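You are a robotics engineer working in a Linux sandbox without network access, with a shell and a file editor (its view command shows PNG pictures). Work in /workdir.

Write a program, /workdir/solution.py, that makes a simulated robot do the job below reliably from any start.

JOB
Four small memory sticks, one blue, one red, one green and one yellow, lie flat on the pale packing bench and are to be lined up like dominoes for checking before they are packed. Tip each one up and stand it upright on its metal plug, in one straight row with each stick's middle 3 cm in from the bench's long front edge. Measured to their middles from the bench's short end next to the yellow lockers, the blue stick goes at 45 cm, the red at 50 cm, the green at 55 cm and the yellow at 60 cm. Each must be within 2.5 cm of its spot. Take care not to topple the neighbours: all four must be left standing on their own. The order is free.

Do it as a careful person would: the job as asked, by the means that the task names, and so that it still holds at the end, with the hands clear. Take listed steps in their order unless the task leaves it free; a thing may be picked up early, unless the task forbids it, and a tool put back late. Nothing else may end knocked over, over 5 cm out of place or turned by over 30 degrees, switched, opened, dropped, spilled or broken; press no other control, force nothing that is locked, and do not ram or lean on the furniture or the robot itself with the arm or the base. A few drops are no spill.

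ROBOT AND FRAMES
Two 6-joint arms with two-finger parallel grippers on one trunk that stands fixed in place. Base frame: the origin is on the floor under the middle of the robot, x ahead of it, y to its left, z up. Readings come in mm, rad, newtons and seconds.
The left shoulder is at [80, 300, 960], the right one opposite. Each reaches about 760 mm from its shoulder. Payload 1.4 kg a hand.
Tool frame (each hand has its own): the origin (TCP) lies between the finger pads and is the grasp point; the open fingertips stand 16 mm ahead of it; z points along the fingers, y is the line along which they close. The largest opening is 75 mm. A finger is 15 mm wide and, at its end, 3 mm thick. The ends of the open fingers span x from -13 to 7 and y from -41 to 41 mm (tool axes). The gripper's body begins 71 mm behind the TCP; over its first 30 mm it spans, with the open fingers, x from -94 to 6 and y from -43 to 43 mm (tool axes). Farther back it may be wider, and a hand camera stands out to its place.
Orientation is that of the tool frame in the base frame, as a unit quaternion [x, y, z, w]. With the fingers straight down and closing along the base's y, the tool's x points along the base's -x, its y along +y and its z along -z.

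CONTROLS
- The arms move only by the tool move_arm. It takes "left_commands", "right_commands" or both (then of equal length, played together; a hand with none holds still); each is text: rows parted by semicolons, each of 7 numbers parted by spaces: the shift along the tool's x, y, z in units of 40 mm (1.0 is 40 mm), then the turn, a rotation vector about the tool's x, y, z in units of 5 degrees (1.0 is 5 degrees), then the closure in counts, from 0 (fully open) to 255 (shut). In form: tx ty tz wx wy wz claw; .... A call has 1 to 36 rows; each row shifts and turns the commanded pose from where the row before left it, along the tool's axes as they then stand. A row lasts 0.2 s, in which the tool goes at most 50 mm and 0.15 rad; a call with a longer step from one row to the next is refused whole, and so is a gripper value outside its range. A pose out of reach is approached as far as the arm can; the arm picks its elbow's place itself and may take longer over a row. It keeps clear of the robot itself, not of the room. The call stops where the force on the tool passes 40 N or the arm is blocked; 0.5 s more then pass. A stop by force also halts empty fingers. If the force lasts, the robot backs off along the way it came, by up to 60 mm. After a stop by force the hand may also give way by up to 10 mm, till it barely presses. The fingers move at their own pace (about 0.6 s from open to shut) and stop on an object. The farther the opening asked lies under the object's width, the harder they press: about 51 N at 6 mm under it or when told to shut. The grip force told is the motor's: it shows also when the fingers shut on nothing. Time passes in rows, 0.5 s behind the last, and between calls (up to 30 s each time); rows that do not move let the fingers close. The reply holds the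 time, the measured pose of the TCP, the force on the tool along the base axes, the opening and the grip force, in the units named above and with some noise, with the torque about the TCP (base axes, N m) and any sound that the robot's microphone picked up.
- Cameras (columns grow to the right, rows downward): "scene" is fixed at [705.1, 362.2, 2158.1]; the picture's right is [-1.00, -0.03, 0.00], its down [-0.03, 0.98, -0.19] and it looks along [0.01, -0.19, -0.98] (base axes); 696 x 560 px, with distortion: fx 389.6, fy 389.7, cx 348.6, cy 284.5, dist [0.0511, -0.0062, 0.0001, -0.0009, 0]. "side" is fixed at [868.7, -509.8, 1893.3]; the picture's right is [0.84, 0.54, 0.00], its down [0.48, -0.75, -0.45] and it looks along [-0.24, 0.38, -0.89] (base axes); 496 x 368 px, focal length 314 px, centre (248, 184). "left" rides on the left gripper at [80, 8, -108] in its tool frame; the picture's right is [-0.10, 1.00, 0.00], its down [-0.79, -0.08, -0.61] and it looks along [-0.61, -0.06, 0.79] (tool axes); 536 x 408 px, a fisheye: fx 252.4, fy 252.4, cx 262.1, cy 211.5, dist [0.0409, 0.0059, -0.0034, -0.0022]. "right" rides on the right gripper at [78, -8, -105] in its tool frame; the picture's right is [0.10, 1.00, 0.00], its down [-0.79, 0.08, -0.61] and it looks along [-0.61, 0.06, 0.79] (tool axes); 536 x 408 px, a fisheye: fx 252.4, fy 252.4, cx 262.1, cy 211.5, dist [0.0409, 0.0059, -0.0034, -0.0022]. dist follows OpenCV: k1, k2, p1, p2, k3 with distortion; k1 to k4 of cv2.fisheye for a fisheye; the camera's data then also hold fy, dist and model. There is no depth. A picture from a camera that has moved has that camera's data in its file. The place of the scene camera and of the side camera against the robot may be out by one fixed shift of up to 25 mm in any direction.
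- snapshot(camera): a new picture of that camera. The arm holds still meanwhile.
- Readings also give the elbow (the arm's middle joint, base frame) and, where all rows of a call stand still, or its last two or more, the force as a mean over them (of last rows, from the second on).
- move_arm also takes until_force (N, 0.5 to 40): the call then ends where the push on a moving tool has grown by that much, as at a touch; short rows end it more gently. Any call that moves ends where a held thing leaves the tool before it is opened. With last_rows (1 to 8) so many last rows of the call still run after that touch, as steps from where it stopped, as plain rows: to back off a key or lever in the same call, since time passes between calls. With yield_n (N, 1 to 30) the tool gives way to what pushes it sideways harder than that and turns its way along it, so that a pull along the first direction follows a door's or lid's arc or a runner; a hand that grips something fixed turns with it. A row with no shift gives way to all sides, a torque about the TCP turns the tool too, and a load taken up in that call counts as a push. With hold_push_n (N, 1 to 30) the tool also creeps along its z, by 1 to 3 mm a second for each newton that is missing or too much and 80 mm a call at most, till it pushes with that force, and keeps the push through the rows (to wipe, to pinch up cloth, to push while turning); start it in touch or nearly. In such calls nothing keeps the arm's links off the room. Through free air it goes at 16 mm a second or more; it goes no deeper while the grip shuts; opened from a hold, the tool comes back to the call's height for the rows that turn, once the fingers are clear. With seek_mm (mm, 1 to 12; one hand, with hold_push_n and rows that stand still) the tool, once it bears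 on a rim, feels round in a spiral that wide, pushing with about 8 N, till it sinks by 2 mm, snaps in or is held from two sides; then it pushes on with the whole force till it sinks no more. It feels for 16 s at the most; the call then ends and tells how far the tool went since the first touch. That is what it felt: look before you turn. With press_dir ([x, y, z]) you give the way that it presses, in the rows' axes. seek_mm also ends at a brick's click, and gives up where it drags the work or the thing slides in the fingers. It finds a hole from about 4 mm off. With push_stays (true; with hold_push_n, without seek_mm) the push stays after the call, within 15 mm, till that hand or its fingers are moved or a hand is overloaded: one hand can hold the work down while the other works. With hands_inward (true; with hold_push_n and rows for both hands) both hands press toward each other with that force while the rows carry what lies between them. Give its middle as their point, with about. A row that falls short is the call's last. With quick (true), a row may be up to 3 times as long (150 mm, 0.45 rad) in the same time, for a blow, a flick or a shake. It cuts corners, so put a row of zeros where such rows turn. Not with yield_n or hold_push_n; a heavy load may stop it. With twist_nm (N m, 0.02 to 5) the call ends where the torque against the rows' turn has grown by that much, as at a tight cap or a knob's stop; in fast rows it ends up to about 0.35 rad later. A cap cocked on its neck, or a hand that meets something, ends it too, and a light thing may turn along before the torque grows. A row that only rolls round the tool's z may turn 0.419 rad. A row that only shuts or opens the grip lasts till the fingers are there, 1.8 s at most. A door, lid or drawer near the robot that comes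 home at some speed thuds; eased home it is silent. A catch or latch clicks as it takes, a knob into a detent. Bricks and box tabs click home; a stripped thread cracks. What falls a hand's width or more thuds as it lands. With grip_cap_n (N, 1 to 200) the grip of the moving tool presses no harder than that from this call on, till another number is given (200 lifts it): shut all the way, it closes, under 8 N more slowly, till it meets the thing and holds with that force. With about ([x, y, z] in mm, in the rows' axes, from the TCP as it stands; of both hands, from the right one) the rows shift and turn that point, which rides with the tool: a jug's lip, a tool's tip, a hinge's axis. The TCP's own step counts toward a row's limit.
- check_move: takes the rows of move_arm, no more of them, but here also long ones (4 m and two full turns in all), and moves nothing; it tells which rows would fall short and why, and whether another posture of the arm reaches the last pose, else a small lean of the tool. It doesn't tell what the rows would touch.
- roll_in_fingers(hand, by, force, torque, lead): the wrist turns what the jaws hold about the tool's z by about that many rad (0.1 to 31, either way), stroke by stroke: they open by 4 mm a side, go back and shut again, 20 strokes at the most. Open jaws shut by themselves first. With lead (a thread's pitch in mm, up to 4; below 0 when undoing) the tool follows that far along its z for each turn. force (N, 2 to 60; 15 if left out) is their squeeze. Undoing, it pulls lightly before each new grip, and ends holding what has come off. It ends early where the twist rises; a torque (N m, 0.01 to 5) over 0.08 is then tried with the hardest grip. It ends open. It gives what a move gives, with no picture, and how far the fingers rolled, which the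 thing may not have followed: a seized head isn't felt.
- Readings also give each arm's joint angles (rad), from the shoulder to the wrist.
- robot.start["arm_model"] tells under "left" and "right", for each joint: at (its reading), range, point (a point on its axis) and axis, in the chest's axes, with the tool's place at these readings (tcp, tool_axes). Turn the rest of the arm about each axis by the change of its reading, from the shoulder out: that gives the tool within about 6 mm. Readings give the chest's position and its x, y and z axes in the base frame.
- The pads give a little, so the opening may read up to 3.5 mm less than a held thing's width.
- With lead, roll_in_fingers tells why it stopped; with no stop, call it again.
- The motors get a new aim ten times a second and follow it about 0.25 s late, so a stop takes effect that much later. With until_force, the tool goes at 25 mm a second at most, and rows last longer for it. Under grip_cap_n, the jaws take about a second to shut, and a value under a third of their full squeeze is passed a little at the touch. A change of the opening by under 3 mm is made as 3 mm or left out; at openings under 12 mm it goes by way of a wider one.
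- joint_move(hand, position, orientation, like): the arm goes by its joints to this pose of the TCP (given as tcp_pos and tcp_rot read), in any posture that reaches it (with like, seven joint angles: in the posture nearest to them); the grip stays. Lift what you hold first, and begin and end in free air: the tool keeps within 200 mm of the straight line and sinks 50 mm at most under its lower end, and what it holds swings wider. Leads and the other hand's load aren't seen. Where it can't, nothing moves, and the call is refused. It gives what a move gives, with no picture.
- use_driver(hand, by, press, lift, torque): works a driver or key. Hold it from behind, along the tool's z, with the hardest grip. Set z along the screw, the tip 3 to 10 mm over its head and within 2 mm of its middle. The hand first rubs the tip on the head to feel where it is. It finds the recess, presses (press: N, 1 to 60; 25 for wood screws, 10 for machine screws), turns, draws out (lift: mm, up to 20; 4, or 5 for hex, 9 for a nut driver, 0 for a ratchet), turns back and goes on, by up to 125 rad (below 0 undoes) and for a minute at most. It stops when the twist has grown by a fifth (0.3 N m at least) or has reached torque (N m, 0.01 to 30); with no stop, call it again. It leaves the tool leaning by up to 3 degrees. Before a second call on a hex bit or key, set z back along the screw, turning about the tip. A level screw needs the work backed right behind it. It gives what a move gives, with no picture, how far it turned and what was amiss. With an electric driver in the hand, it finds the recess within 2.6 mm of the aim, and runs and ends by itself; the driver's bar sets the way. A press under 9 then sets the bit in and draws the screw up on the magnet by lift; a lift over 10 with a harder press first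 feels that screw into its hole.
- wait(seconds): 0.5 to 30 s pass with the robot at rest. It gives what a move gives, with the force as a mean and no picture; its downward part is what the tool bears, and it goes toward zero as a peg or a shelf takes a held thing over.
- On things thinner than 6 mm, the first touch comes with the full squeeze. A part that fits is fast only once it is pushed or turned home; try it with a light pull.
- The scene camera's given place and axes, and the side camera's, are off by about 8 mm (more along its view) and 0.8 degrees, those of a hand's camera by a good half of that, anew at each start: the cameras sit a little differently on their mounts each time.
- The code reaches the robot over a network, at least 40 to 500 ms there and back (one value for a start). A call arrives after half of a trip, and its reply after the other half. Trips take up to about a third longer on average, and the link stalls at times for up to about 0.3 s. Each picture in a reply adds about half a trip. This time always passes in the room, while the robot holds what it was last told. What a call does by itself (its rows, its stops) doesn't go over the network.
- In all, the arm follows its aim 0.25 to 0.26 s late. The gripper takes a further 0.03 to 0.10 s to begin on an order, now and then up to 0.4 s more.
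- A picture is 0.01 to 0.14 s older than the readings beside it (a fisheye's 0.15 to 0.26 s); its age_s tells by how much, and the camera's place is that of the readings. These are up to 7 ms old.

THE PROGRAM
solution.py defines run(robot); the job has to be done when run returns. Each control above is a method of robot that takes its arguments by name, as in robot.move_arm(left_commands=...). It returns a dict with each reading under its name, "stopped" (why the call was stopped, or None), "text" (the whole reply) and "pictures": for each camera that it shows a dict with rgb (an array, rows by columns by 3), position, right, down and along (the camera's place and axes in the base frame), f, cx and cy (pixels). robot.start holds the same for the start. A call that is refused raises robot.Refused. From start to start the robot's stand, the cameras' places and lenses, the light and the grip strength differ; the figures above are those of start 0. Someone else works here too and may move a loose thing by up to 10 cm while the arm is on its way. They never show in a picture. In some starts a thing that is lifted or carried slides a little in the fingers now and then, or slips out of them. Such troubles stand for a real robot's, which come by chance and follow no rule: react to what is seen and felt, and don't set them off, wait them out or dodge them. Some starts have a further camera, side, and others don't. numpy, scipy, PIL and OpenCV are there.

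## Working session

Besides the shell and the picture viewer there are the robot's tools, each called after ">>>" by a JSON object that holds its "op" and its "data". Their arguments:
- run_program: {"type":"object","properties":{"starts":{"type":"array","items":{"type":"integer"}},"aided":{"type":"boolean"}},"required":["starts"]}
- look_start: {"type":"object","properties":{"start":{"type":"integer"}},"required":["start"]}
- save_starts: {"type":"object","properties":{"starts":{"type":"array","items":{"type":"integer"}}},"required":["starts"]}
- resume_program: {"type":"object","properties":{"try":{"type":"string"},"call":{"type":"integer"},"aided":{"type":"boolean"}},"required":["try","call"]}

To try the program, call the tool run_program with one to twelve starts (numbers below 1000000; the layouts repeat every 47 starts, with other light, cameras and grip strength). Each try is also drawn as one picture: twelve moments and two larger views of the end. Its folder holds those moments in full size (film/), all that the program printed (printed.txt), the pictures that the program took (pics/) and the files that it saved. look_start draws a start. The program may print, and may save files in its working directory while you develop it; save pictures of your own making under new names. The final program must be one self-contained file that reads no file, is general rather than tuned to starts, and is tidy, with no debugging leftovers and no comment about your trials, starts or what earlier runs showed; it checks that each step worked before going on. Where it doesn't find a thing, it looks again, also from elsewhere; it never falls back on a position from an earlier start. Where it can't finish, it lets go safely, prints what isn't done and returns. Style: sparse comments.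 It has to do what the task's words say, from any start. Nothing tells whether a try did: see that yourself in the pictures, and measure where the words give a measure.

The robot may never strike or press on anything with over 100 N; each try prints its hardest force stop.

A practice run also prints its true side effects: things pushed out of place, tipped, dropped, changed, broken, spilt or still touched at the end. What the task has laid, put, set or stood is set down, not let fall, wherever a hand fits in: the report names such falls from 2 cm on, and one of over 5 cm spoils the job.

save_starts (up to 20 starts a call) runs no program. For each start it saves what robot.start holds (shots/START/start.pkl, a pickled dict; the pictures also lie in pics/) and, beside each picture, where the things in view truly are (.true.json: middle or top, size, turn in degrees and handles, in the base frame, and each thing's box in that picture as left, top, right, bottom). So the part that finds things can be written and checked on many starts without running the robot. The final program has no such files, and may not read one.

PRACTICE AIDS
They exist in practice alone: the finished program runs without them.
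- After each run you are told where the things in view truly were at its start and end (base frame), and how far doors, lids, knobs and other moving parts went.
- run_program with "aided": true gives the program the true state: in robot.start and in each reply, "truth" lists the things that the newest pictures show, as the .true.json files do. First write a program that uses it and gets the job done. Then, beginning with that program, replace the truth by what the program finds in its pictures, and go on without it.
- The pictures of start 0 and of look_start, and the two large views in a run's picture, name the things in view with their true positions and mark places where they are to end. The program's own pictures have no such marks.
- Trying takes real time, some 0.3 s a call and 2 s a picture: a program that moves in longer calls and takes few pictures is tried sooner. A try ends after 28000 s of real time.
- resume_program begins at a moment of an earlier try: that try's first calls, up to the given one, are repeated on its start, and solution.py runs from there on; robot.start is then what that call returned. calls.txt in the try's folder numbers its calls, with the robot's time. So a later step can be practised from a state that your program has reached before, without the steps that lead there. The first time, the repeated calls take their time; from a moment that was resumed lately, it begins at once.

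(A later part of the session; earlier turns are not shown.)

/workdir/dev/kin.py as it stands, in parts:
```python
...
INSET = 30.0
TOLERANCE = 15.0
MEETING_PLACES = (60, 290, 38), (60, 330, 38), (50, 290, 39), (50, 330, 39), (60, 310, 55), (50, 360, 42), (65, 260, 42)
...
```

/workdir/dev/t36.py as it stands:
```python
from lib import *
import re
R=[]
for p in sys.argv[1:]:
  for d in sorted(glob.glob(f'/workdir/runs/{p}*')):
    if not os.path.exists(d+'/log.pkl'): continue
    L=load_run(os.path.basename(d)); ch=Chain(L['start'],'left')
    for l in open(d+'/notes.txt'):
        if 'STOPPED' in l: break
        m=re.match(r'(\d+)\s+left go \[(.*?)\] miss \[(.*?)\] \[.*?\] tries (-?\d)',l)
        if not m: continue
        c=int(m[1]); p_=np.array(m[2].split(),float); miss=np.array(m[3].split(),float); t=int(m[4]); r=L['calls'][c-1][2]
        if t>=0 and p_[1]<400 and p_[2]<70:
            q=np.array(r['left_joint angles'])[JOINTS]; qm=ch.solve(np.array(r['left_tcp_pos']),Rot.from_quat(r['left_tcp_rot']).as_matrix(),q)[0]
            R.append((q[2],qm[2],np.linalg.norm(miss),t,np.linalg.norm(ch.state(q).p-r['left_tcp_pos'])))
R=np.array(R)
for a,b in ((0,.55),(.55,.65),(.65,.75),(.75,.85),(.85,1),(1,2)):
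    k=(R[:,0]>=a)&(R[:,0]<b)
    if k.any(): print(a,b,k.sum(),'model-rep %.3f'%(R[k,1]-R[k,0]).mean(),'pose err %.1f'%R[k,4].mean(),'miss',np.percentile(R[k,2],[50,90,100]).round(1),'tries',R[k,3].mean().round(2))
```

>>> {"op": "run_program", "data": {"starts": [52,104,13,63,66,69]}}

```text
start 52: the program ran to its end; ended at 383 s after 223 calls; force stops 0; side effects: none; picture: runs/021_start52/film.png
truly, at the start (base frame, mm): yellow memory stick middle [534.0, -101.0, 914.0], turned 110.0 degrees; packing bench top top [780.0, 250.0, 910.0], turned 90.0 degrees; green memory stick middle [534.0, -151.0, 914.0], turned 110.0 degrees; red memory stick middle [534.0, -201.0, 914.0], turned 110.0 degrees; blue memory stick middle [534.0, -251.0, 914.0], turned 110.0 degrees; marker pen middle [600.0, 500.0, 919.0], turned 90.0 degrees
truly, at the end (base frame, mm): yellow memory stick middle [510.0, 247.0, 936.0], turned -180.0 degrees; packing bench top top [780.0, 250.0, 910.0], turned 90.0 degrees; green memory stick middle [511.0, 195.0, 936.0], turned 180.0 degrees; red memory stick middle [512.0, 143.0, 936.0], turned 180.0 degrees; blue memory stick middle [512.0, 94.0, 936.0], turned 180.0 degrees; marker pen middle [600.0, 500.0, 919.0], turned 90.0 degrees

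start 104: the program ran to its end; ended at 387 s after 248 calls; force stops 0; side effects: none; picture: runs/021_start104/film.png
truly, at the start (base frame, mm): yellow memory stick middle [584.0, -101.0, 914.0], turned 110.0 degrees; packing bench top top [830.0, 250.0, 910.0], turned 90.0 degrees; green memory stick middle [584.0, -151.0, 914.0], turned 110.0 degrees; red memory stick middle [584.0, -201.0, 914.0], turned 110.0 degrees; blue memory stick middle [584.0, -251.0, 914.0], turned 110.0 degrees; marker pen middle [650.0, 500.0, 919.0], turned 90.0 degrees
truly, at the end (base frame, mm): yellow memory stick middle [560.0, 245.0, 936.0], turned 180.0 degrees; packing bench top top [830.0, 250.0, 910.0], turned 90.0 degrees; green memory stick middle [563.0, 193.0, 936.0], turned 180.0 degrees; red memory stick middle [563.0, 144.0, 936.0], turned 180.0 degrees; blue memory stick middle [564.0, 93.0, 936.0], turned 180.0 degrees; marker pen middle [650.0, 500.0, 919.0], turned 90.0 degrees

start 13: the program ran to its end; ended at 303 s after 228 calls; force stops 0; side effects: none; picture: runs/021_start13/film.png
truly, at the start (base frame, mm): yellow memory stick middle [584.0, -101.0, 914.0], turned 110.0 degrees; packing bench top top [830.0, 250.0, 910.0], turned 90.0 degrees; green memory stick middle [584.0, -151.0, 914.0], turned 110.0 degrees; red memory stick middle [584.0, -201.0, 914.0], turned 110.0 degrees; blue memory stick middle [584.0, -251.0, 914.0], turned 110.0 degrees; marker pen middle [650.0, 500.0, 919.0], turned 90.0 degrees
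truly, at the end (base frame, mm): yellow memory stick middle [558.0, 244.0, 936.0], turned 180.0 degrees; packing bench top top [830.0, 250.0, 910.0], turned 90.0 degrees; green memory stick middle [559.0, 194.0, 936.0], turned 180.0 degrees; red memory stick middle [561.0, 144.0, 936.0], turned 180.0 degrees; blue memory stick middle [562.0, 93.0, 936.0], turned -180.0 degrees; marker pen middle [650.0, 500.0, 919.0], turned 90.0 degrees
practice drop: ('meeting', 'green') stop
78 STOPPED stopped in row 1 (left hand): the force on the tool changed by as much as was asked; the commanded pose now lies on the row's line, as far along as the tool got
practice stop

start 63: the program ran to its end; ended at 407 s after 270 calls; force stops 0; side effects: none; picture: runs/021_start63/film.png
truly, at the start (base frame, mm): yellow memory stick middle [584.0, -101.0, 914.0], turned 110.0 degrees; packing bench top top [830.0, 250.0, 910.0], turned 90.0 degrees; green memory stick middle [584.0, -151.0, 914.0], turned 110.0 degrees; red memory stick middle [584.0, -201.0, 914.0], turned 110.0 degrees; blue memory stick middle [584.0, -251.0, 914.0], turned 110.0 degrees; marker pen middle [650.0, 500.0, 919.0], turned 90.0 degrees
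truly, at the end (base frame, mm): yellow memory stick middle [560.0, 239.0, 936.0], turned 180.0 degrees; packing bench top top [830.0, 250.0, 910.0], turned 90.0 degrees; green memory stick middle [560.0, 191.0, 936.0], turned 180.0 degrees; red memory stick middle [563.0, 140.0, 936.0], turned 180.0 degrees; blue memory stick middle [562.0, 91.0, 936.0], turned -180.0 degrees; marker pen middle [650.0, 500.0, 919.0], turned 90.0 degrees

start 66: the program ran to its end; ended at 337 s after 231 calls; force stops 0; side effects: none; picture: runs/021_start66/film.png
truly, at the start (base frame, mm): yellow memory stick middle [584.0, -101.0, 914.0], turned 110.0 degrees; packing bench top top [830.0, 250.0, 910.0], turned 90.0 degrees; green memory stick middle [584.0, -151.0, 914.0], turned 110.0 degrees; red memory stick middle [584.0, -201.0, 914.0], turned 110.0 degrees; blue memory stick middle [584.0, -251.0, 914.0], turned 110.0 degrees; marker pen middle [650.0, 500.0, 919.0], turned 90.0 degrees
truly, at the end (base frame, mm): yellow memory stick middle [565.0, 242.0, 936.0], turned 180.0 degrees; packing bench top top [830.0, 250.0, 910.0], turned 90.0 degrees; green memory stick middle [565.0, 191.0, 936.0], turned 180.0 degrees; red memory stick middle [566.0, 142.0, 936.0], turned -180.0 degrees; blue memory stick middle [565.0, 91.0, 936.0], turned 180.0 degrees; marker pen middle [650.0, 500.0, 919.0], turned 90.0 degrees

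start 69: the program ran to its end; ended at 325 s after 239 calls; force stops 0; side effects: none; picture: runs/021_start69/film.png
truly, at the start (base frame, mm): yellow memory stick middle [584.0, -101.0, 914.0], turned 110.0 degrees; packing bench top top [830.0, 250.0, 910.0], turned 90.0 degrees; green memory stick middle [584.0, -151.0, 914.0], turned 110.0 degrees; red memory stick middle [584.0, -201.0, 914.0], turned 110.0 degrees; blue memory stick middle [584.0, -251.0, 914.0], turned 110.0 degrees; marker pen middle [650.0, 500.0, 919.0], turned 90.0 degrees
truly, at the end (base frame, mm): yellow memory stick middle [563.0, 243.0, 936.0], turned 180.0 degrees; packing bench top top [830.0, 250.0, 910.0], turned 90.0 degrees; green memory stick middle [564.0, 192.0, 936.0], turned 179.0 degrees; red memory stick middle [563.0, 140.0, 936.0], turned 179.0 degrees; blue memory stick middle [563.0, 91.0, 936.0], turned 180.0 degrees; marker pen middle [650.0, 500.0, 919.0], turned 90.0 degrees
```

```bash
cd /workdir/dev; python t36.py 021; grep -c TROUBLE ../runs/021*/notes.txt; grep -h "meeting\|TEXT" ../runs/021*/notes.txt | cut -c1-100; sed -n '/PRACTICE/,+32p' ../runs/021_start13/notes.txt | cut -c1-170
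```

```text
0.85 1 1 model-rep -0.002 pose err 0.2 miss [1.1 1.1 1.1] tries 1.0
1 2 43 model-rep -0.001 pose err 0.7 miss [1.2 1.9 2.9] tries 0.49
../runs/021_start104/notes.txt:0
../runs/021_start13/notes.txt:1
../runs/021_start52/notes.txt:0
../runs/021_start63/notes.txt:0
../runs/021_start66/notes.txt:0
../runs/021_start69/notes.txt:0
34   meeting [ 50 330  39] [-0.5 -0.7 -0.5] ease 39.7 bend 1.1473715827506783
97   meeting [ 50 330  39] [-0.5 -0.7 -0.5] ease 39.7 bend 1.1948069139660913
152   meeting [ 50 330  39] [-0.5 -0.7 -0.5] ease 39.7 bend 1.1914964336590175
201   meeting [ 50 290  39] [-0.5 -0.7 -0.5] ease 39.6 bend 1.0940964832644875
23   meeting [ 50 360  42] [-0.5 -0.7 -0.5] ease 36.7 bend 1.0039728717341856
74   meeting [ 50 360  42] [-0.5 -0.7 -0.5] ease 36.5 bend 0.9947313846000849
77 PRACTICE ('meeting', 'green') stop
81   meeting [ 50 330  39] [-0.5 -0.7 -0.5] ease 35.7 bend 0.9419254252142201
135   meeting [ 50 360  42] [-0.5 -0.7 -0.5] ease 36.4 bend 0.9916078355254839
180   meeting [ 50 330  39] [-0.5 -0.7 -0.5] ease 33.3 bend 0.9369817597668043
33   meeting [ 60 290  38] [-0.6 -0.8 -0.3] ease 39.9 bend 1.3585600971832572
82   meeting [ 60 290  38] [-0.6 -0.8 -0.3] ease 39.9 bend 1.368959483683372
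132   meeting [ 60 290  38] [-0.6 -0.8 -0.3] ease 39.9 bend 1.2483499046852597
180   meeting [ 60 290  38] [-0.6 -0.8 -0.3] ease 39.9 bend 1.2478605103215492
23   meeting [ 50 360  42] [-0.5 -0.7 -0.5] ease 37.0 bend 1.017455850237819
111   meeting [ 50 360  42] [-0.5 -0.7 -0.5] ease 36.3 bend 0.9892988452613383
164   meeting [ 50 360  42] [-0.5 -0.7 -0.5] ease 36.3 bend 0.9875659172086134
216   meeting [ 60 310  55] [-0.4 -0.8 -0.5] ease 34.1 bend 1.0647069344502267
27   meeting [ 50 330  39] [-0.5 -0.7 -0.5] ease 39.7 bend 1.1378843662535947
80   meeting [ 50 330  39] [-0.5 -0.7 -0.5] ease 39.7 bend 1.158403261481803
133   meeting [ 50 330  39] [-0.5 -0.7 -0.5] ease 39.7 bend 1.1574783503481334
185   meeting [ 50 290  39] [-0.5 -0.7 -0.5] ease 38.7 bend 1.0599599112902673
36   meeting [ 50 290  39] [-0.6 -0.8 -0.3] ease 39.7 bend 1.1141158238551365
92   meeting [ 50 330  39] [-0.5 -0.7 -0.5] ease 39.7 bend 1.1600809005775874
143   meeting [ 50 330  39] [-0.5 -0.7 -0.5] ease 39.7 bend 1.157123881630541
193   meeting [ 50 290  39] [-0.5 -0.7 -0.5] ease 38.7 bend 1.0595079794559035
77 PRACTICE ('meeting', 'green') stop
78 STOPPED stopped in row 1 (left hand): the force on the tool changed by as much as was asked; the commanded pose now lies on the row's line, as far along as the tool go
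78 TROUBLE practice stop
78 == green ['green', 'red', 'blue']
81 == green ['green', 'red', 'blue']
81   meeting [ 50 330  39] [-0.5 -0.7 -0.5] ease 35.7 bend 0.9419254252142201
81   travel right way 0 needed 15
82    right go [ 38.5 310.3  39.4] miss [ 0.1  0.1 -2.5] [-0.1  0.2 -0.1] tries 0
83   look right rims [True, False] moved [-0.8 -0.2 -0. ]
83   travel left way 0 needed 15
84    left go [ 39.3 388.3  65.9] miss [-0.1 -0.4  0.4] [ 0.1 -0.3  0.1] tries -1
85   look left rims [True, True] moved [ 0.1 -0.   0.2]
85   green near: (array([ 0.5, -3.2, -4.4]), array([-0. , -1.2,  0. ]), 68, 0.85) [0.81, 0.83, 0.85, 0.82, 0.81]
85   grasp off [ 2.1  5.6 49.1]
86    left go [ 47.  366.1  50.3] miss [-0.8  0.6  1.4] [-0.  -0.1  0.2] tries 0
87   look left rims [True, True] moved [ 0.  0. -0.]
87   green near: (array([1.9, 2.7, 3.9]), array([0.8, 0.1, 0. ]), 79, 0.9) [0.88, 0.9]
87   grasp off [ 0.3 -2.7 23.1]
88    left go [ 53.4 345.1  43.7] miss [-0.5  0.2  0. ] [0.3 0.1 0.1] tries 0
89   look left rims [True, True] moved [-0.   0.  -0.1]
89   green near: (array([0.7, 0.6, 0.4]), array([ 0.5,  0.3, -0.1]), 91, 0.87) [0.87, 0.87]
89   grasp off [-0.3 -0.5  1.2]
90   width 8.2 held [11.5 -0.  16.3]
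92    right go [ 15.7 268.2  64.8] miss [-0.1 -0.  -1.8] [-0.2 -0.1  0.1] tries -1
92 == green ['green', 'red', 'blue']
93   look left rims [True, False] moved [-0. -0. -0.]
93   green near: (array([0.5, 2.3, 0.4]), array([ 0.5, -0. ,  0. ]), 86, 0.96) [0.96, 0.96]
93   held [-19.7  -7.4  -0. ] width 8.2
93   travel right way 0 needed 15
94    right go [-39.7 199.9 105.8] miss [ 0.4 -0.1  0.8] [-0.1 -0.3 -0.1] tries -1
94   travel left way 3 needed 14
95    left go [ 37.7 552.2  69.7] miss [0.1 2.2 2.1] [0.2 0.  0.2] tries -1
96    moving [0.5 0.4 0.5]
```

```bash
cd /workdir/dev; for r in ../runs/021*; do echo $r; awk '/meeting/{f=1;s=""} f&&/grasp off/{sub(/.*grasp off/,""); s=s $0} f&&/held \[.*width/{sub(/.*held/,""); print s, " =>", $0; f=0}' $r/notes.txt; grep -h "calib" $r/notes.txt | cut -c1-150; done
```

```text
../runs/021_start104
 [ 6.2  5.7 53.5] [ 3.  -0.7 20.6] [1.8 0.4 2.2]  =>  [-21.5  -7.7   0. ] width 8.5
 [-2.1  2.5 49.2] [ 0.1 -2.2 23.8] [-0.7 -0.4  4.2] [0.5 0.6 0.4]  =>  [-19.8  -4.9  -0. ] width 8.1
 [-0.8  2.9 51.9] [ 1.2 -1.1 23.2] [-1.  -1.8  1.1]  =>  [-19.   -5.6   0. ] width 8.1
 [-2.3  2.3 52.2] [ 2.7 -0.7 23.4] [-0.9 -0.7  1.4]  =>  [-18.7  -5.3   0. ] width 8.1
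248 calib [ 0.2 -0.1  0.4 -1.2 -0.7  3.7] [ 3.7  4.7 -4.9] [-534.4  345.2 -908. ] res [0.5 1.1 2.8 5.6] drag [ -4.6 -11.9 -12.   -4.   -8.2  -6.2   1.
248 calib [ 0.5  0.8 -0.6  4.2  1.5  2. ] [-3.4  3.1  6.4] [-517.2  358.3 -912.6] res [0.5 1.3 2.  3.2] drag [ -3.9 -12.3  -7.9  -6.1  -9.7  -7.3   1.
../runs/021_start13
 [-2.7  1.4 53.6] [ 4.8 -1.8 20.1] [1.3 1.3 0.4]  =>  [-20.9  -5.7  -0. ] width 8.2
 [ 2.1  5.6 49.1] [ 0.3 -2.7 23.1] [-0.3 -0.5  1.2]  =>  [-19.7  -7.4  -0. ] width 8.2
 [-3.1  1.5 51.6] [ 2.1 -1.8 22.9] [-0.7  1.5  2.7]  =>  [-19.7  -5.8  -0. ] width 8.2
 [-2.9  4.2 50.6] [ 1.5 -1.4 22.6] [-1.4 -0.5  2.8]  =>  [-20.5  -4.7   0. ] width 8.2
228 calib [ 0.3 -0.  -0.4 -2.5  0.6  1.3] [-3.1  0.6  0.9] [-543.9  349.2 -910.2] res [0.5 1.  1.8 3.3] drag [ -2.1 -12.7 -10.8  -6.4  -7.4  -4.3   5.
228 calib [-0.1  0.5 -0.7 -2.8  0.1  0.8] [ 2.1 -2.  -6.9] [-545.9  356.9 -908.7] res [0.6 1.  2.  8. ] drag [ -4.2 -13.   -5.5  -6.8  -6.3  -6.6   3.
../runs/021_start52
 [ 5.   0.6 48.8] [-1.6 -0.7 21.5] [-0.1  0.7  1.6]  =>  [-19.9  -8.    0. ] width 8.1
 [ 0.2  3.1 51.2] [ 0.6  0.2 20.7] [-0.2  1.6  0.3]  =>  [-19.1  -3.8  -0. ] width 8.1
 [ 0.1 -0.5 51.6] [ 0.9  0.9 24.3] [-0.1  1.3  0.1]  =>  [-18.8  -3.    0. ] width 8.1
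 [ 1.   2.8 50.9] [ 0.2 -1.  22.6] [0.4 1.6 0.1]  =>  [-19.4  -3.4   0. ] width 8.1
223 calib [ 0.2 -0.4  0.5 -1.1 -0.6  3.2] [-3.1 -0.4 -0.8] [-483.4  347.1 -909.5] res [0.5 1.2 3.1 5.5] drag [ -4.   -9.8 -12.   -4.5  -8.8  -4.6   2.
223 calib [-0.   0.7 -1.3  0.2 -0.5 -2.4] [ 4.4  0.2 -0.3] [-484.2  355.1 -912. ] res [0.5 1.  1.9 8. ] drag [ -1.1 -11.5  -6.9  -7.1  -2.1  -5.2   5.
../runs/021_start63
 [-0.1  4.3 52. ] [ 1.2 -2.8 21.8] [-0.4  0.9  2.1]  =>  [-20.3  -4.1   0. ] width 8.2
 [-2.8  6.3 48.8] [ 1.  -2.  20.5] [-0.4 -0.4  0.4]  =>  [-19.4  -4.5  -0. ] width 8.2
 [-3.3  5.  49.8] [ 1.  -1.9 21.4] [-0.6 -0.5  0.7]  =>  [-18.5  -4.5   0. ] width 8.2
 [-4.9 -0.3 49.3] [ 2.2  1.1 21.3] [-1.7 -2.1  1. ] [-1.4 -0.8  0.3]  =>  [-18.1  -5.7   0. ] width 8.2
270 calib [ 0.6 -0.2  0.4 -1.   2.1 -1.6] [ 4.2 -1.2 -1.3] [-533.5  354.7 -908.9] res [0.5 1.  2.6 3.3] drag [ -2.6 -12.8 -12.   -3.2  -5.7  -6.    4.
270 calib [ 0.4  0.5 -0.9 -2.6  1.9 -0.2] [-1.   2.1 -4.3] [-546.6  355.4 -908.5] res [ 0.4  0.8  1.3 11. ] drag [ -3.9  -9.3 -11.1  -5.1  -8.3  -4.4 
../runs/021_start66
 [ 3.7  2.2 52.3] [ 1.  -2.8 22.3] [-2.1 -0.5  3.3] [-0.5 -0.4 -0. ]  =>  [-19.1  -3.4  -0. ] width 8.1
 [-1.9  4.9 51.1] [ 0.3 -3.7 21.7] [-1.2 -0.4  0.6]  =>  [-18.6  -5.8  -0. ] width 8.1
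 [-1.7  1.6 51.8] [ 1.2 -2.4 23. ] [-1.4 -1.3  1.2]  =>  [-18.4  -4.9  -0. ] width 8.1
 [-1.5  1.7 51.1] [ 2.8 -2.3 22. ] [-1.  -1.2  1.2]  =>  [-19.6  -3.8   0. ] width 8.1
231 calib [ 0.1  0.1  0.1  0.5 -0.4 -4.6] [ 2.9 -2.9 -3.9] [-529.9  353.2 -907.5] res [0.4 0.8 1.3 2. ] drag [ -4.8 -12.5 -11.1  -7.   -8.   -4.4   2.
231 calib [-0.1  0.7  0.   2.7  0.3 -1.3] [0.3 1.5 0.3] [-521.   356.3 -908.2] res [0.6 1.2 2.1 9.9] drag [ -4.3 -13.  -10.   -4.4  -7.1  -3.4   3.1  
../runs/021_start69
 [-2.3  6.8 43.7] [ 0.1 -1.5 20.2] [-0.6  0.2  1.9]  =>  [-19.6  -5.   -0. ] width 8.1
 [-2.3  3.  49. ] [ 2.  -0.2 20.8] [-1.2  1.2  0.8]  =>  [-19.2  -4.6  -0. ] width 8.1
 [-4.2  3.3 47.8] [ 1.7 -0.4 21.8] [-1.2  0.1  0.2]  =>  [-18.8  -3.8  -0. ] width 8.1
 [-2.6  2.8 51.3] [ 2.7  1.8 22.6] [-0.3 -1.5  0.3]  =>  [-18.3  -4.5   0. ] width 8.1
239 calib [ 0.7  0.4 -1.2 -2.7  2.1 -0.3] [ 3.8  0.1 -5. ] [-547.6  352.6 -909.8] res [0.4 0.8 1.4 2.3] drag [ -3.9 -14.2 -12.   -2.3  -2.4  -4.2   3.
239 calib [-0.4  0.3  0.4  1.9 -0.8 -3.5] [ 0.4 -0.1  4.9] [-521.1  355.4 -908.3] res [0.5 1.  1.6 9.4] drag [ -4.1 -12.3  -4.3  -8.4  -5.5  -5.3   1.
```

```bash
cd /workdir/dev; python plans.py; sed -i 's/^TOLERANCE = 15.0/TOLERANCE = 12.0/' kin.py; rm -rf ../dev_v6; mkdir ../dev_v6; cp kin.py vis.py est.py arm.py job.py dbg.py ../dev_v6; sh final.sh; cd ..; cp solution.py solution_final2.py; python -m pyflakes solution.py; grep -n "#D\|note(\|keep(\|keep_fit\|mishap(\|open(" solution.py; wc -l solution.py; awk 'length>130' solution.py | wc -l; grep -n "#" solution.py
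```

```text
1333 solution.py
0
19:# The job
26:# The robot
34:# The bench and the sticks
50:# Their looks
131:        self.low[2] = 0.25  # the elbow stays bent
856:    # Seeing
889:    # Moving
964:    # The steps
1149:        # From afar a view tells the distance only roughly, so it is half trusted.
python3.13: No module named pyflakes
```

>>> {"op": "run_program", "data": {"starts": [200,311,422,533,644,755,866,977,1088,4242,8675,123456]}}

```text
start 200: the program ran to its end; ended at 318 s after 224 calls; force stops 0; side effects: none; picture: runs/022_start200/film.png
truly, at the start (base frame, mm): yellow memory stick middle [534.0, -151.0, 914.0], turned 110.0 degrees; packing bench top top [780.0, 200.0, 910.0], turned 90.0 degrees; green memory stick middle [534.0, -201.0, 914.0], turned 110.0 degrees; red memory stick middle [534.0, -251.0, 914.0], turned 110.0 degrees; blue memory stick middle [534.0, -301.0, 914.0], turned 110.0 degrees; marker pen middle [600.0, 450.0, 919.0], turned 90.0 degrees; packing list middle [650.0, 650.0, 910.0], its own corners [[761.0, 585.0, 910.0], [748.0, 733.0, 910.0], [539.0, 715.0, 911.0], [552.0, 567.0, 911.0]], 100% lying open
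truly, at the end (base frame, mm): yellow memory stick middle [511.0, 201.0, 936.0], turned -180.0 degrees; packing bench top top [780.0, 200.0, 910.0], turned 90.0 degrees; green memory stick middle [510.0, 150.0, 936.0], turned 180.0 degrees; red memory stick middle [510.0, 100.0, 936.0], turned -180.0 degrees; blue memory stick middle [512.0, 47.0, 936.0], turned -180.0 degrees; marker pen middle [600.0, 450.0, 919.0], turned 90.0 degrees

start 311: the program ran to its end; ended at 386 s after 228 calls; force stops 0; side effects: none; picture: runs/022_start311/film.png
truly, at the start (base frame, mm): yellow memory stick middle [534.0, -101.0, 914.0], turned 110.0 degrees; packing bench top top [780.0, 250.0, 910.0], turned 90.0 degrees; green memory stick middle [534.0, -151.0, 914.0], turned 110.0 degrees; red memory stick middle [534.0, -201.0, 914.0], turned 110.0 degrees; blue memory stick middle [534.0, -251.0, 914.0], turned 110.0 degrees; marker pen middle [600.0, 500.0, 919.0], turned 90.0 degrees
truly, at the end (base frame, mm): yellow memory stick middle [508.0, 245.0, 936.0], turned 180.0 degrees; packing bench top top [780.0, 250.0, 910.0], turned 90.0 degrees; green memory stick middle [509.0, 193.0, 936.0], turned 180.0 degrees; red memory stick middle [509.0, 143.0, 936.0], turned -180.0 degrees; blue memory stick middle [509.0, 91.0, 936.0], turned 180.0 degrees; marker pen middle [600.0, 500.0, 919.0], turned 90.0 degrees

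start 422: the program ran to its end; ended at 382 s after 230 calls; force stops 0; side effects: none; picture: runs/022_start422/film.png
truly, at the start (base frame, mm): yellow memory stick middle [534.0, -101.0, 914.0], turned 110.0 degrees; packing bench top top [780.0, 250.0, 910.0], turned 90.0 degrees; green memory stick middle [534.0, -151.0, 914.0], turned 110.0 degrees; red memory stick middle [534.0, -201.0, 914.0], turned 110.0 degrees; blue memory stick middle [534.0, -251.0, 914.0], turned 110.0 degrees; marker pen middle [600.0, 500.0, 919.0], turned 90.0 degrees
truly, at the end (base frame, mm): yellow memory stick middle [510.0, 243.0, 936.0], turned 180.0 degrees; packing bench top top [780.0, 250.0, 910.0], turned 90.0 degrees; green memory stick middle [511.0, 192.0, 936.0], turned 180.0 degrees; red memory stick middle [510.0, 143.0, 936.0], turned 180.0 degrees; blue memory stick middle [511.0, 93.0, 936.0], turned -180.0 degrees; marker pen middle [600.0, 500.0, 919.0], turned 90.0 degrees

start 533: the program ran to its end; ended at 394 s after 240 calls; force stops 0; side effects: none; picture: runs/022_start533/film.png
truly, at the start (base frame, mm): yellow memory stick middle [584.0, -101.0, 914.0], turned 110.0 degrees; packing bench top top [830.0, 250.0, 910.0], turned 90.0 degrees; green memory stick middle [584.0, -151.0, 914.0], turned 110.0 degrees; red memory stick middle [584.0, -201.0, 914.0], turned 110.0 degrees; blue memory stick middle [584.0, -251.0, 914.0], turned 110.0 degrees; marker pen middle [650.0, 500.0, 919.0], turned 90.0 degrees
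truly, at the end (base frame, mm): yellow memory stick middle [561.0, 243.0, 936.0], turned -180.0 degrees; packing bench top top [830.0, 250.0, 910.0], turned 90.0 degrees; green memory stick middle [560.0, 193.0, 936.0], turned 180.0 degrees; red memory stick middle [562.0, 142.0, 936.0], turned 180.0 degrees; blue memory stick middle [563.0, 92.0, 936.0], turned 180.0 degrees; marker pen middle [650.0, 500.0, 919.0], turned 90.0 degrees

start 644: the program ran to its end; ended at 397 s after 241 calls; force stops 0; side effects: none; picture: runs/022_start644/film.png
truly, at the start (base frame, mm): yellow memory stick middle [534.0, -101.0, 914.0], turned 110.0 degrees; packing bench top top [780.0, 250.0, 910.0], turned 90.0 degrees; green memory stick middle [534.0, -151.0, 914.0], turned 110.0 degrees; red memory stick middle [534.0, -201.0, 914.0], turned 110.0 degrees; blue memory stick middle [534.0, -251.0, 914.0], turned 110.0 degrees; marker pen middle [600.0, 500.0, 919.0], turned 90.0 degrees
truly, at the end (base frame, mm): yellow memory stick middle [511.0, 248.0, 936.0], turned -180.0 degrees; packing bench top top [780.0, 250.0, 910.0], turned 90.0 degrees; green memory stick middle [511.0, 197.0, 936.0], turned -180.0 degrees; red memory stick middle [510.0, 146.0, 936.0], turned 180.0 degrees; blue memory stick middle [512.0, 97.0, 936.0], turned 180.0 degrees; marker pen middle [600.0, 500.0, 919.0], turned 90.0 degrees

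start 755: the program ran to its end; ended at 362 s after 215 calls; force stops 0; side effects: none; picture: runs/022_start755/film.png
truly, at the start (base frame, mm): yellow memory stick middle [534.0, -151.0, 914.0], turned 110.0 degrees; packing bench top top [780.0, 200.0, 910.0], turned 90.0 degrees; green memory stick middle [534.0, -201.0, 914.0], turned 110.0 degrees; red memory stick middle [534.0, -251.0, 914.0], turned 110.0 degrees; blue memory stick middle [534.0, -301.0, 914.0], turned 110.0 degrees; marker pen middle [600.0, 450.0, 919.0], turned 90.0 degrees; packing list middle [650.0, 650.0, 910.0], its own corners [[761.0, 585.0, 910.0], [748.0, 733.0, 910.0], [539.0, 715.0, 911.0], [552.0, 567.0, 911.0]], 100% lying open
truly, at the end (base frame, mm): yellow memory stick middle [510.0, 196.0, 936.0], turned 180.0 degrees; packing bench top top [780.0, 200.0, 910.0], turned 90.0 degrees; green memory stick middle [512.0, 146.0, 936.0], turned 180.0 degrees; red memory stick middle [512.0, 96.0, 936.0], turned -180.0 degrees; blue memory stick middle [511.0, 45.0, 936.0], turned 180.0 degrees; marker pen middle [600.0, 450.0, 919.0], turned 90.0 degrees

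start 866: the program ran to its end; ended at 316 s after 249 calls; force stops 0; side effects: none; picture: runs/022_start866/film.png
truly, at the start (base frame, mm): yellow memory stick middle [534.0, -101.0, 914.0], turned 110.0 degrees; packing bench top top [780.0, 250.0, 910.0], turned 90.0 degrees; green memory stick middle [534.0, -151.0, 914.0], turned 110.0 degrees; red memory stick middle [534.0, -201.0, 914.0], turned 110.0 degrees; blue memory stick middle [534.0, -251.0, 914.0], turned 110.0 degrees; marker pen middle [600.0, 500.0, 919.0], turned 90.0 degrees
truly, at the end (base frame, mm): yellow memory stick middle [511.0, 250.0, 936.0], turned 180.0 degrees; packing bench top top [780.0, 250.0, 910.0], turned 90.0 degrees; green memory stick middle [513.0, 199.0, 936.0], turned 180.0 degrees; red memory stick middle [511.0, 147.0, 936.0], turned 180.0 degrees; blue memory stick middle [512.0, 98.0, 936.0], turned 180.0 degrees; marker pen middle [600.0, 500.0, 919.0], turned 90.0 degrees

start 977: the program ran to its end; ended at 355 s after 283 calls; force stops 0; side effects: none; picture: runs/022_start977/film.png
truly, at the start (base frame, mm): yellow memory stick middle [534.0, -101.0, 914.0], turned 110.0 degrees; packing bench top top [780.0, 250.0, 910.0], turned 90.0 degrees; green memory stick middle [534.0, -151.0, 914.0], turned 110.0 degrees; red memory stick middle [534.0, -201.0, 914.0], turned 110.0 degrees; blue memory stick middle [534.0, -251.0, 914.0], turned 110.0 degrees; marker pen middle [600.0, 500.0, 919.0], turned 90.0 degrees
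truly, at the end (base frame, mm): yellow memory stick middle [512.0, 245.0, 936.0], turned -180.0 degrees; packing bench top top [780.0, 250.0, 910.0], turned 90.0 degrees; green memory stick middle [513.0, 194.0, 936.0], turned -180.0 degrees; red memory stick middle [510.0, 143.0, 936.0], turned 180.0 degrees; blue memory stick middle [511.0, 93.0, 936.0], turned -180.0 degrees; marker pen middle [600.0, 500.0, 919.0], turned 90.0 degrees

start 1088: the program ran to its end; ended at 324 s after 248 calls; force stops 0; side effects: none; picture: runs/022_start1088/film.png
truly, at the start (base frame, mm): yellow memory stick middle [584.0, -101.0, 914.0], turned 110.0 degrees; packing bench top top [830.0, 250.0, 910.0], turned 90.0 degrees; green memory stick middle [584.0, -151.0, 914.0], turned 110.0 degrees; red memory stick middle [584.0, -201.0, 914.0], turned 110.0 degrees; blue memory stick middle [584.0, -251.0, 914.0], turned 110.0 degrees; marker pen middle [650.0, 500.0, 919.0], turned 90.0 degrees
truly, at the end (base frame, mm): yellow memory stick middle [566.0, 246.0, 936.0], turned 179.0 degrees; packing bench top top [830.0, 250.0, 910.0], turned 90.0 degrees; green memory stick middle [564.0, 195.0, 936.0], turned 180.0 degrees; red memory stick middle [563.0, 145.0, 936.0], turned 180.0 degrees; blue memory stick middle [562.0, 94.0, 936.0], turned 179.0 degrees; marker pen middle [650.0, 500.0, 919.0], turned 90.0 degrees

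start 4242: the program ran to its end; ended at 321 s after 212 calls; force stops 0; side effects: none; picture: runs/022_start4242/film.png
truly, at the start (base frame, mm): yellow memory stick middle [534.0, -151.0, 914.0], turned 110.0 degrees; packing bench top top [780.0, 200.0, 910.0], turned 90.0 degrees; green memory stick middle [534.0, -201.0, 914.0], turned 110.0 degrees; red memory stick middle [534.0, -251.0, 914.0], turned 110.0 degrees; blue memory stick middle [534.0, -301.0, 914.0], turned 110.0 degrees; marker pen middle [600.0, 450.0, 919.0], turned 90.0 degrees; packing list middle [650.0, 650.0, 910.0], its own corners [[761.0, 585.0, 910.0], [748.0, 733.0, 910.0], [539.0, 715.0, 911.0], [552.0, 567.0, 911.0]], 100% lying open
truly, at the end (base frame, mm): yellow memory stick middle [509.0, 199.0, 936.0], turned -180.0 degrees; packing bench top top [780.0, 200.0, 910.0], turned 90.0 degrees; green memory stick middle [509.0, 147.0, 936.0], turned 180.0 degrees; red memory stick middle [510.0, 97.0, 936.0], turned -180.0 degrees; blue memory stick middle [510.0, 46.0, 936.0], turned -180.0 degrees; marker pen middle [600.0, 450.0, 919.0], turned 90.0 degrees

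start 8675: the program ran to its end; ended at 450 s after 271 calls; force stops 0; side effects: none; picture: runs/022_start8675/film.png
truly, at the start (base frame, mm): yellow memory stick middle [584.0, -101.0, 914.0], turned 110.0 degrees; packing bench top top [830.0, 250.0, 910.0], turned 90.0 degrees; green memory stick middle [584.0, -151.0, 914.0], turned 110.0 degrees; red memory stick middle [584.0, -201.0, 914.0], turned 110.0 degrees; blue memory stick middle [584.0, -251.0, 914.0], turned 110.0 degrees; marker pen middle [650.0, 500.0, 919.0], turned 90.0 degrees
truly, at the end (base frame, mm): yellow memory stick middle [560.0, 244.0, 936.0], turned -180.0 degrees; packing bench top top [830.0, 250.0, 910.0], turned 90.0 degrees; green memory stick middle [560.0, 193.0, 936.0], turned 180.0 degrees; red memory stick middle [560.0, 144.0, 936.0], turned -180.0 degrees; blue memory stick middle [560.0, 92.0, 936.0], turned -180.0 degrees; marker pen middle [650.0, 500.0, 919.0], turned 90.0 degrees

start 123456: the program ran to its end; ended at 427 s after 259 calls; force stops 0; side effects: none; picture: runs/022_start123456/film.png
truly, at the start (base frame, mm): yellow memory stick middle [534.0, -101.0, 914.0], turned 110.0 degrees; packing bench top top [780.0, 250.0, 910.0], turned 90.0 degrees; green memory stick middle [534.0, -151.0, 914.0], turned 110.0 degrees; red memory stick middle [534.0, -201.0, 914.0], turned 110.0 degrees; blue memory stick middle [534.0, -251.0, 914.0], turned 110.0 degrees; marker pen middle [600.0, 500.0, 919.0], turned 90.0 degrees
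truly, at the end (base frame, mm): yellow memory stick middle [511.0, 248.0, 936.0], turned 180.0 degrees; packing bench top top [780.0, 250.0, 910.0], turned 90.0 degrees; green memory stick middle [509.0, 197.0, 936.0], turned 180.0 degrees; red memory stick middle [512.0, 144.0, 936.0], turned 180.0 degrees; blue memory stick middle [509.0, 95.0, 936.0], turned -180.0 degrees; marker pen middle [600.0, 500.0, 919.0], turned 90.0 degrees
```

```bash
cd /workdir; cmp solution.py solution_final2.py && cmp solution.py runs/022_start8675/solution.py && echo "same file as the one tried"; for d in runs/022_*; do echo "$d: printed $(wc -c < $d/printed.txt) bytes; joint moves $(grep -c joint_move $d/calls.txt)"; cat $d/printed.txt; done; ls runs/022_start8675/film | tr '\n' ' '; grep -n "truth\|pickle\|open(\|import " solution.py
```

```text
same file as the one tried
runs/022_start1088: printed 0 bytes; joint moves 0
runs/022_start123456: printed 0 bytes; joint moves 0
runs/022_start200: printed 0 bytes; joint moves 0
runs/022_start311: printed 0 bytes; joint moves 0
runs/022_start422: printed 0 bytes; joint moves 0
runs/022_start4242: printed 0 bytes; joint moves 0
runs/022_start533: printed 0 bytes; joint moves 0
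runs/022_start644: printed 0 bytes; joint moves 0
runs/022_start755: printed 0 bytes; joint moves 0
runs/022_start866: printed 0 bytes; joint moves 0
runs/022_start8675: printed 0 bytes; joint moves 0
runs/022_start977: printed 0 bytes; joint moves 0
00_0s.png 01_30s.png 02_53s.png 03_77s.png 04_103s.png 05_131s.png 06_163s.png 07_203s.png 08_253s.png 09_301s.png 10_374s.png 11_450s.png 9:import contextlib
10:import itertools
11:from types import SimpleNamespace
13:import cv2
14:import numpy as np
15:from scipy import ndimage
16:from scipy.spatial.distance import cdist
17:from scipy.spatial.transform import Rotation as Rot
```

View /workdir/runs/022_start8675/film.png

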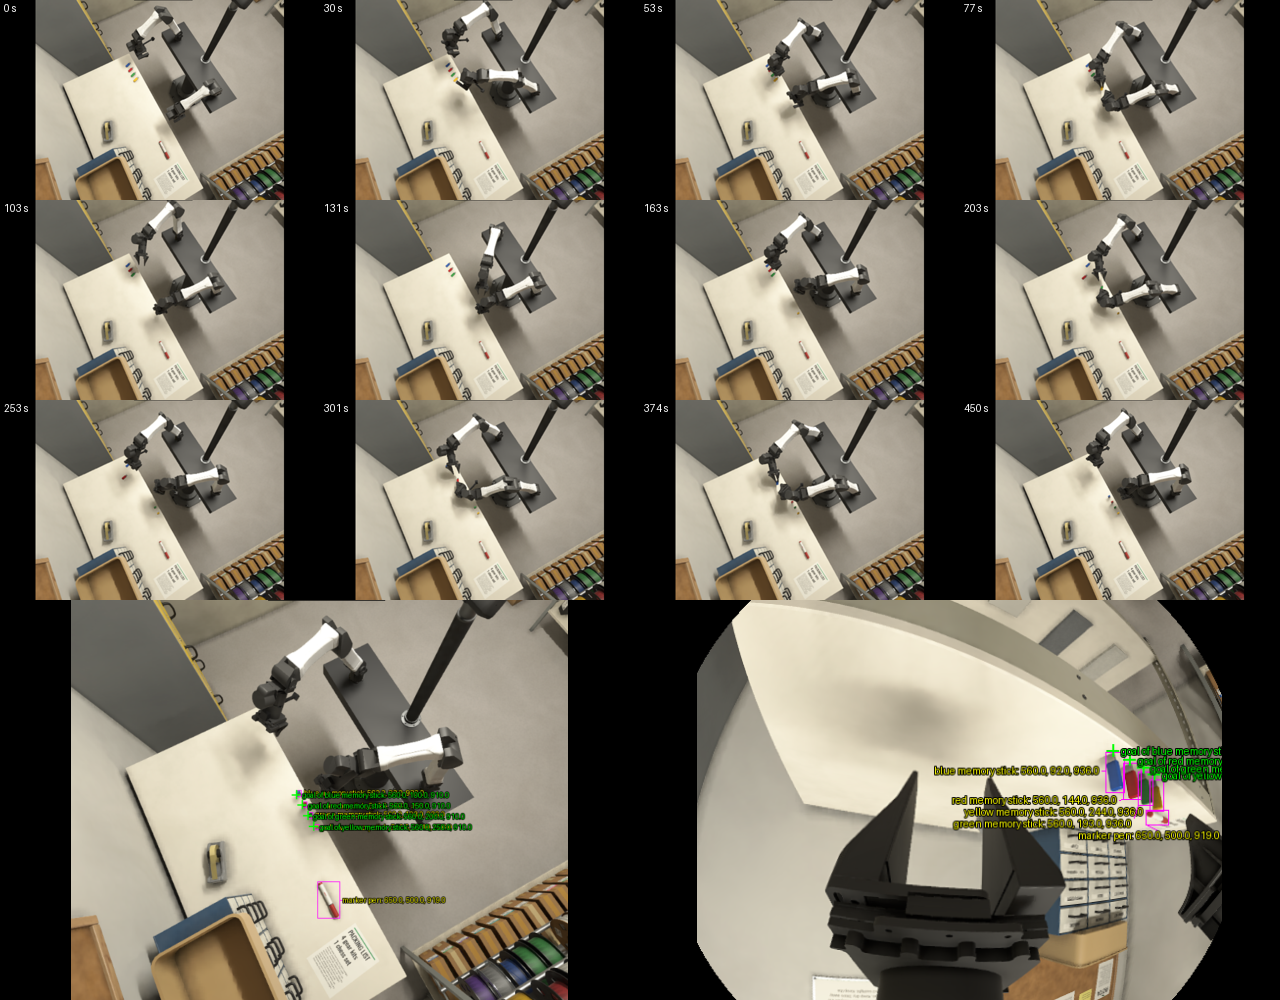

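```bash
cd /workdir/dev; cat > t42.py <<'EOF'
import glob,os,cv2,numpy as np
tiles=[]
for d in sorted(glob.glob('/workdir/runs/022_*')):
    f=sorted(glob.glob(d+'/pics/*left*.png'),key=lambda f:int(os.path.basename(f).split('_')[0]))[-1]
    im=cv2.rotate(cv2.imread(f),cv2.ROTATE_180)[140:400,70:470].copy()
    cv2.putText(im,d.split('start')[1],(5,18),0,0.6,(255,0,255),2); tiles.append(im)
cv2.imwrite('/workdir/ends.png',np.vstack([np.hstack(tiles[i:i+3]) for i in range(0,12,3)]))
EOF
python t42.py
```

```text
(no output)
```

View /workdir/ends.png

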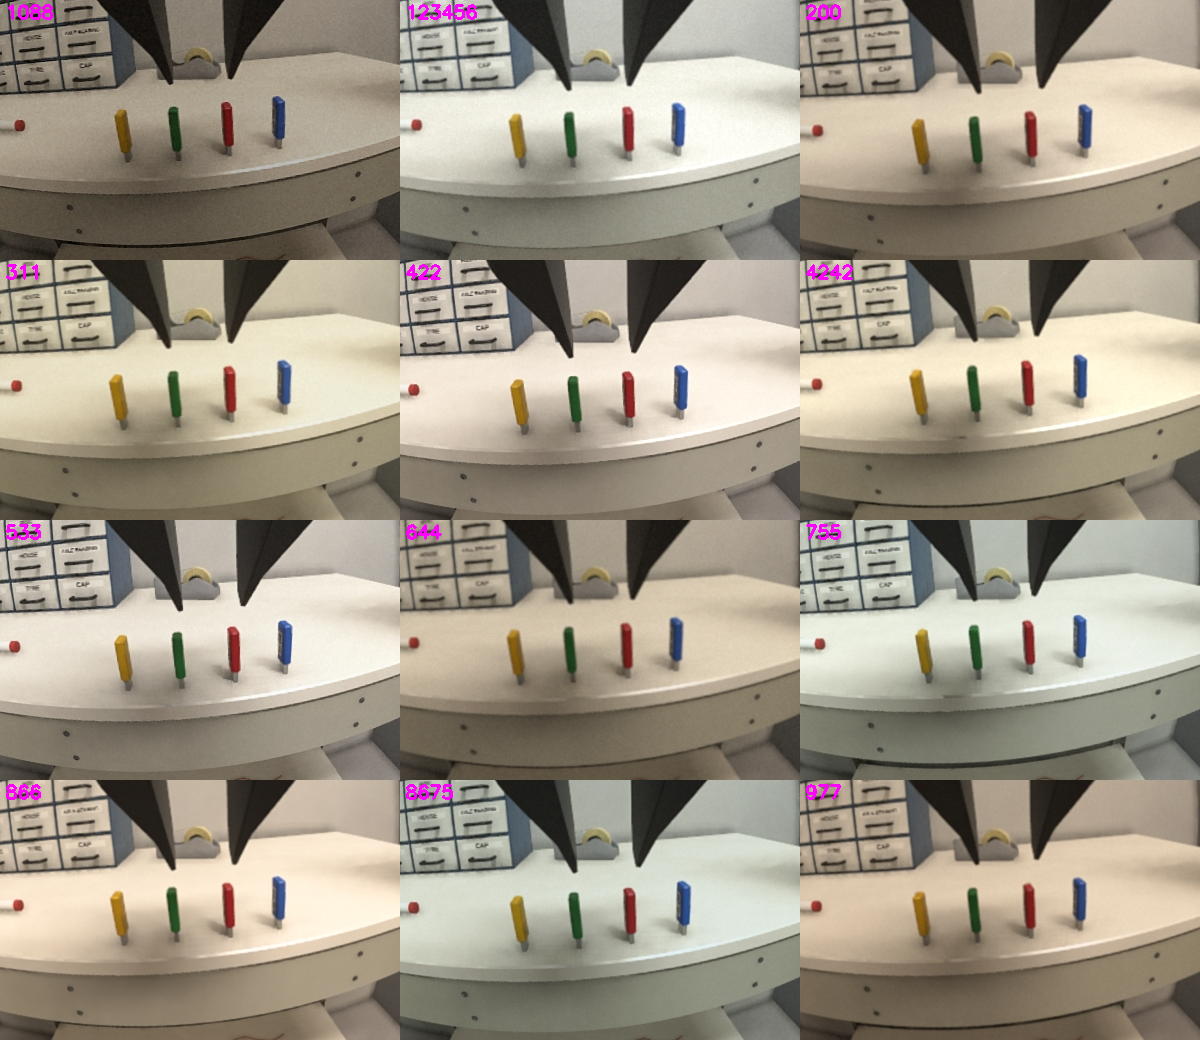

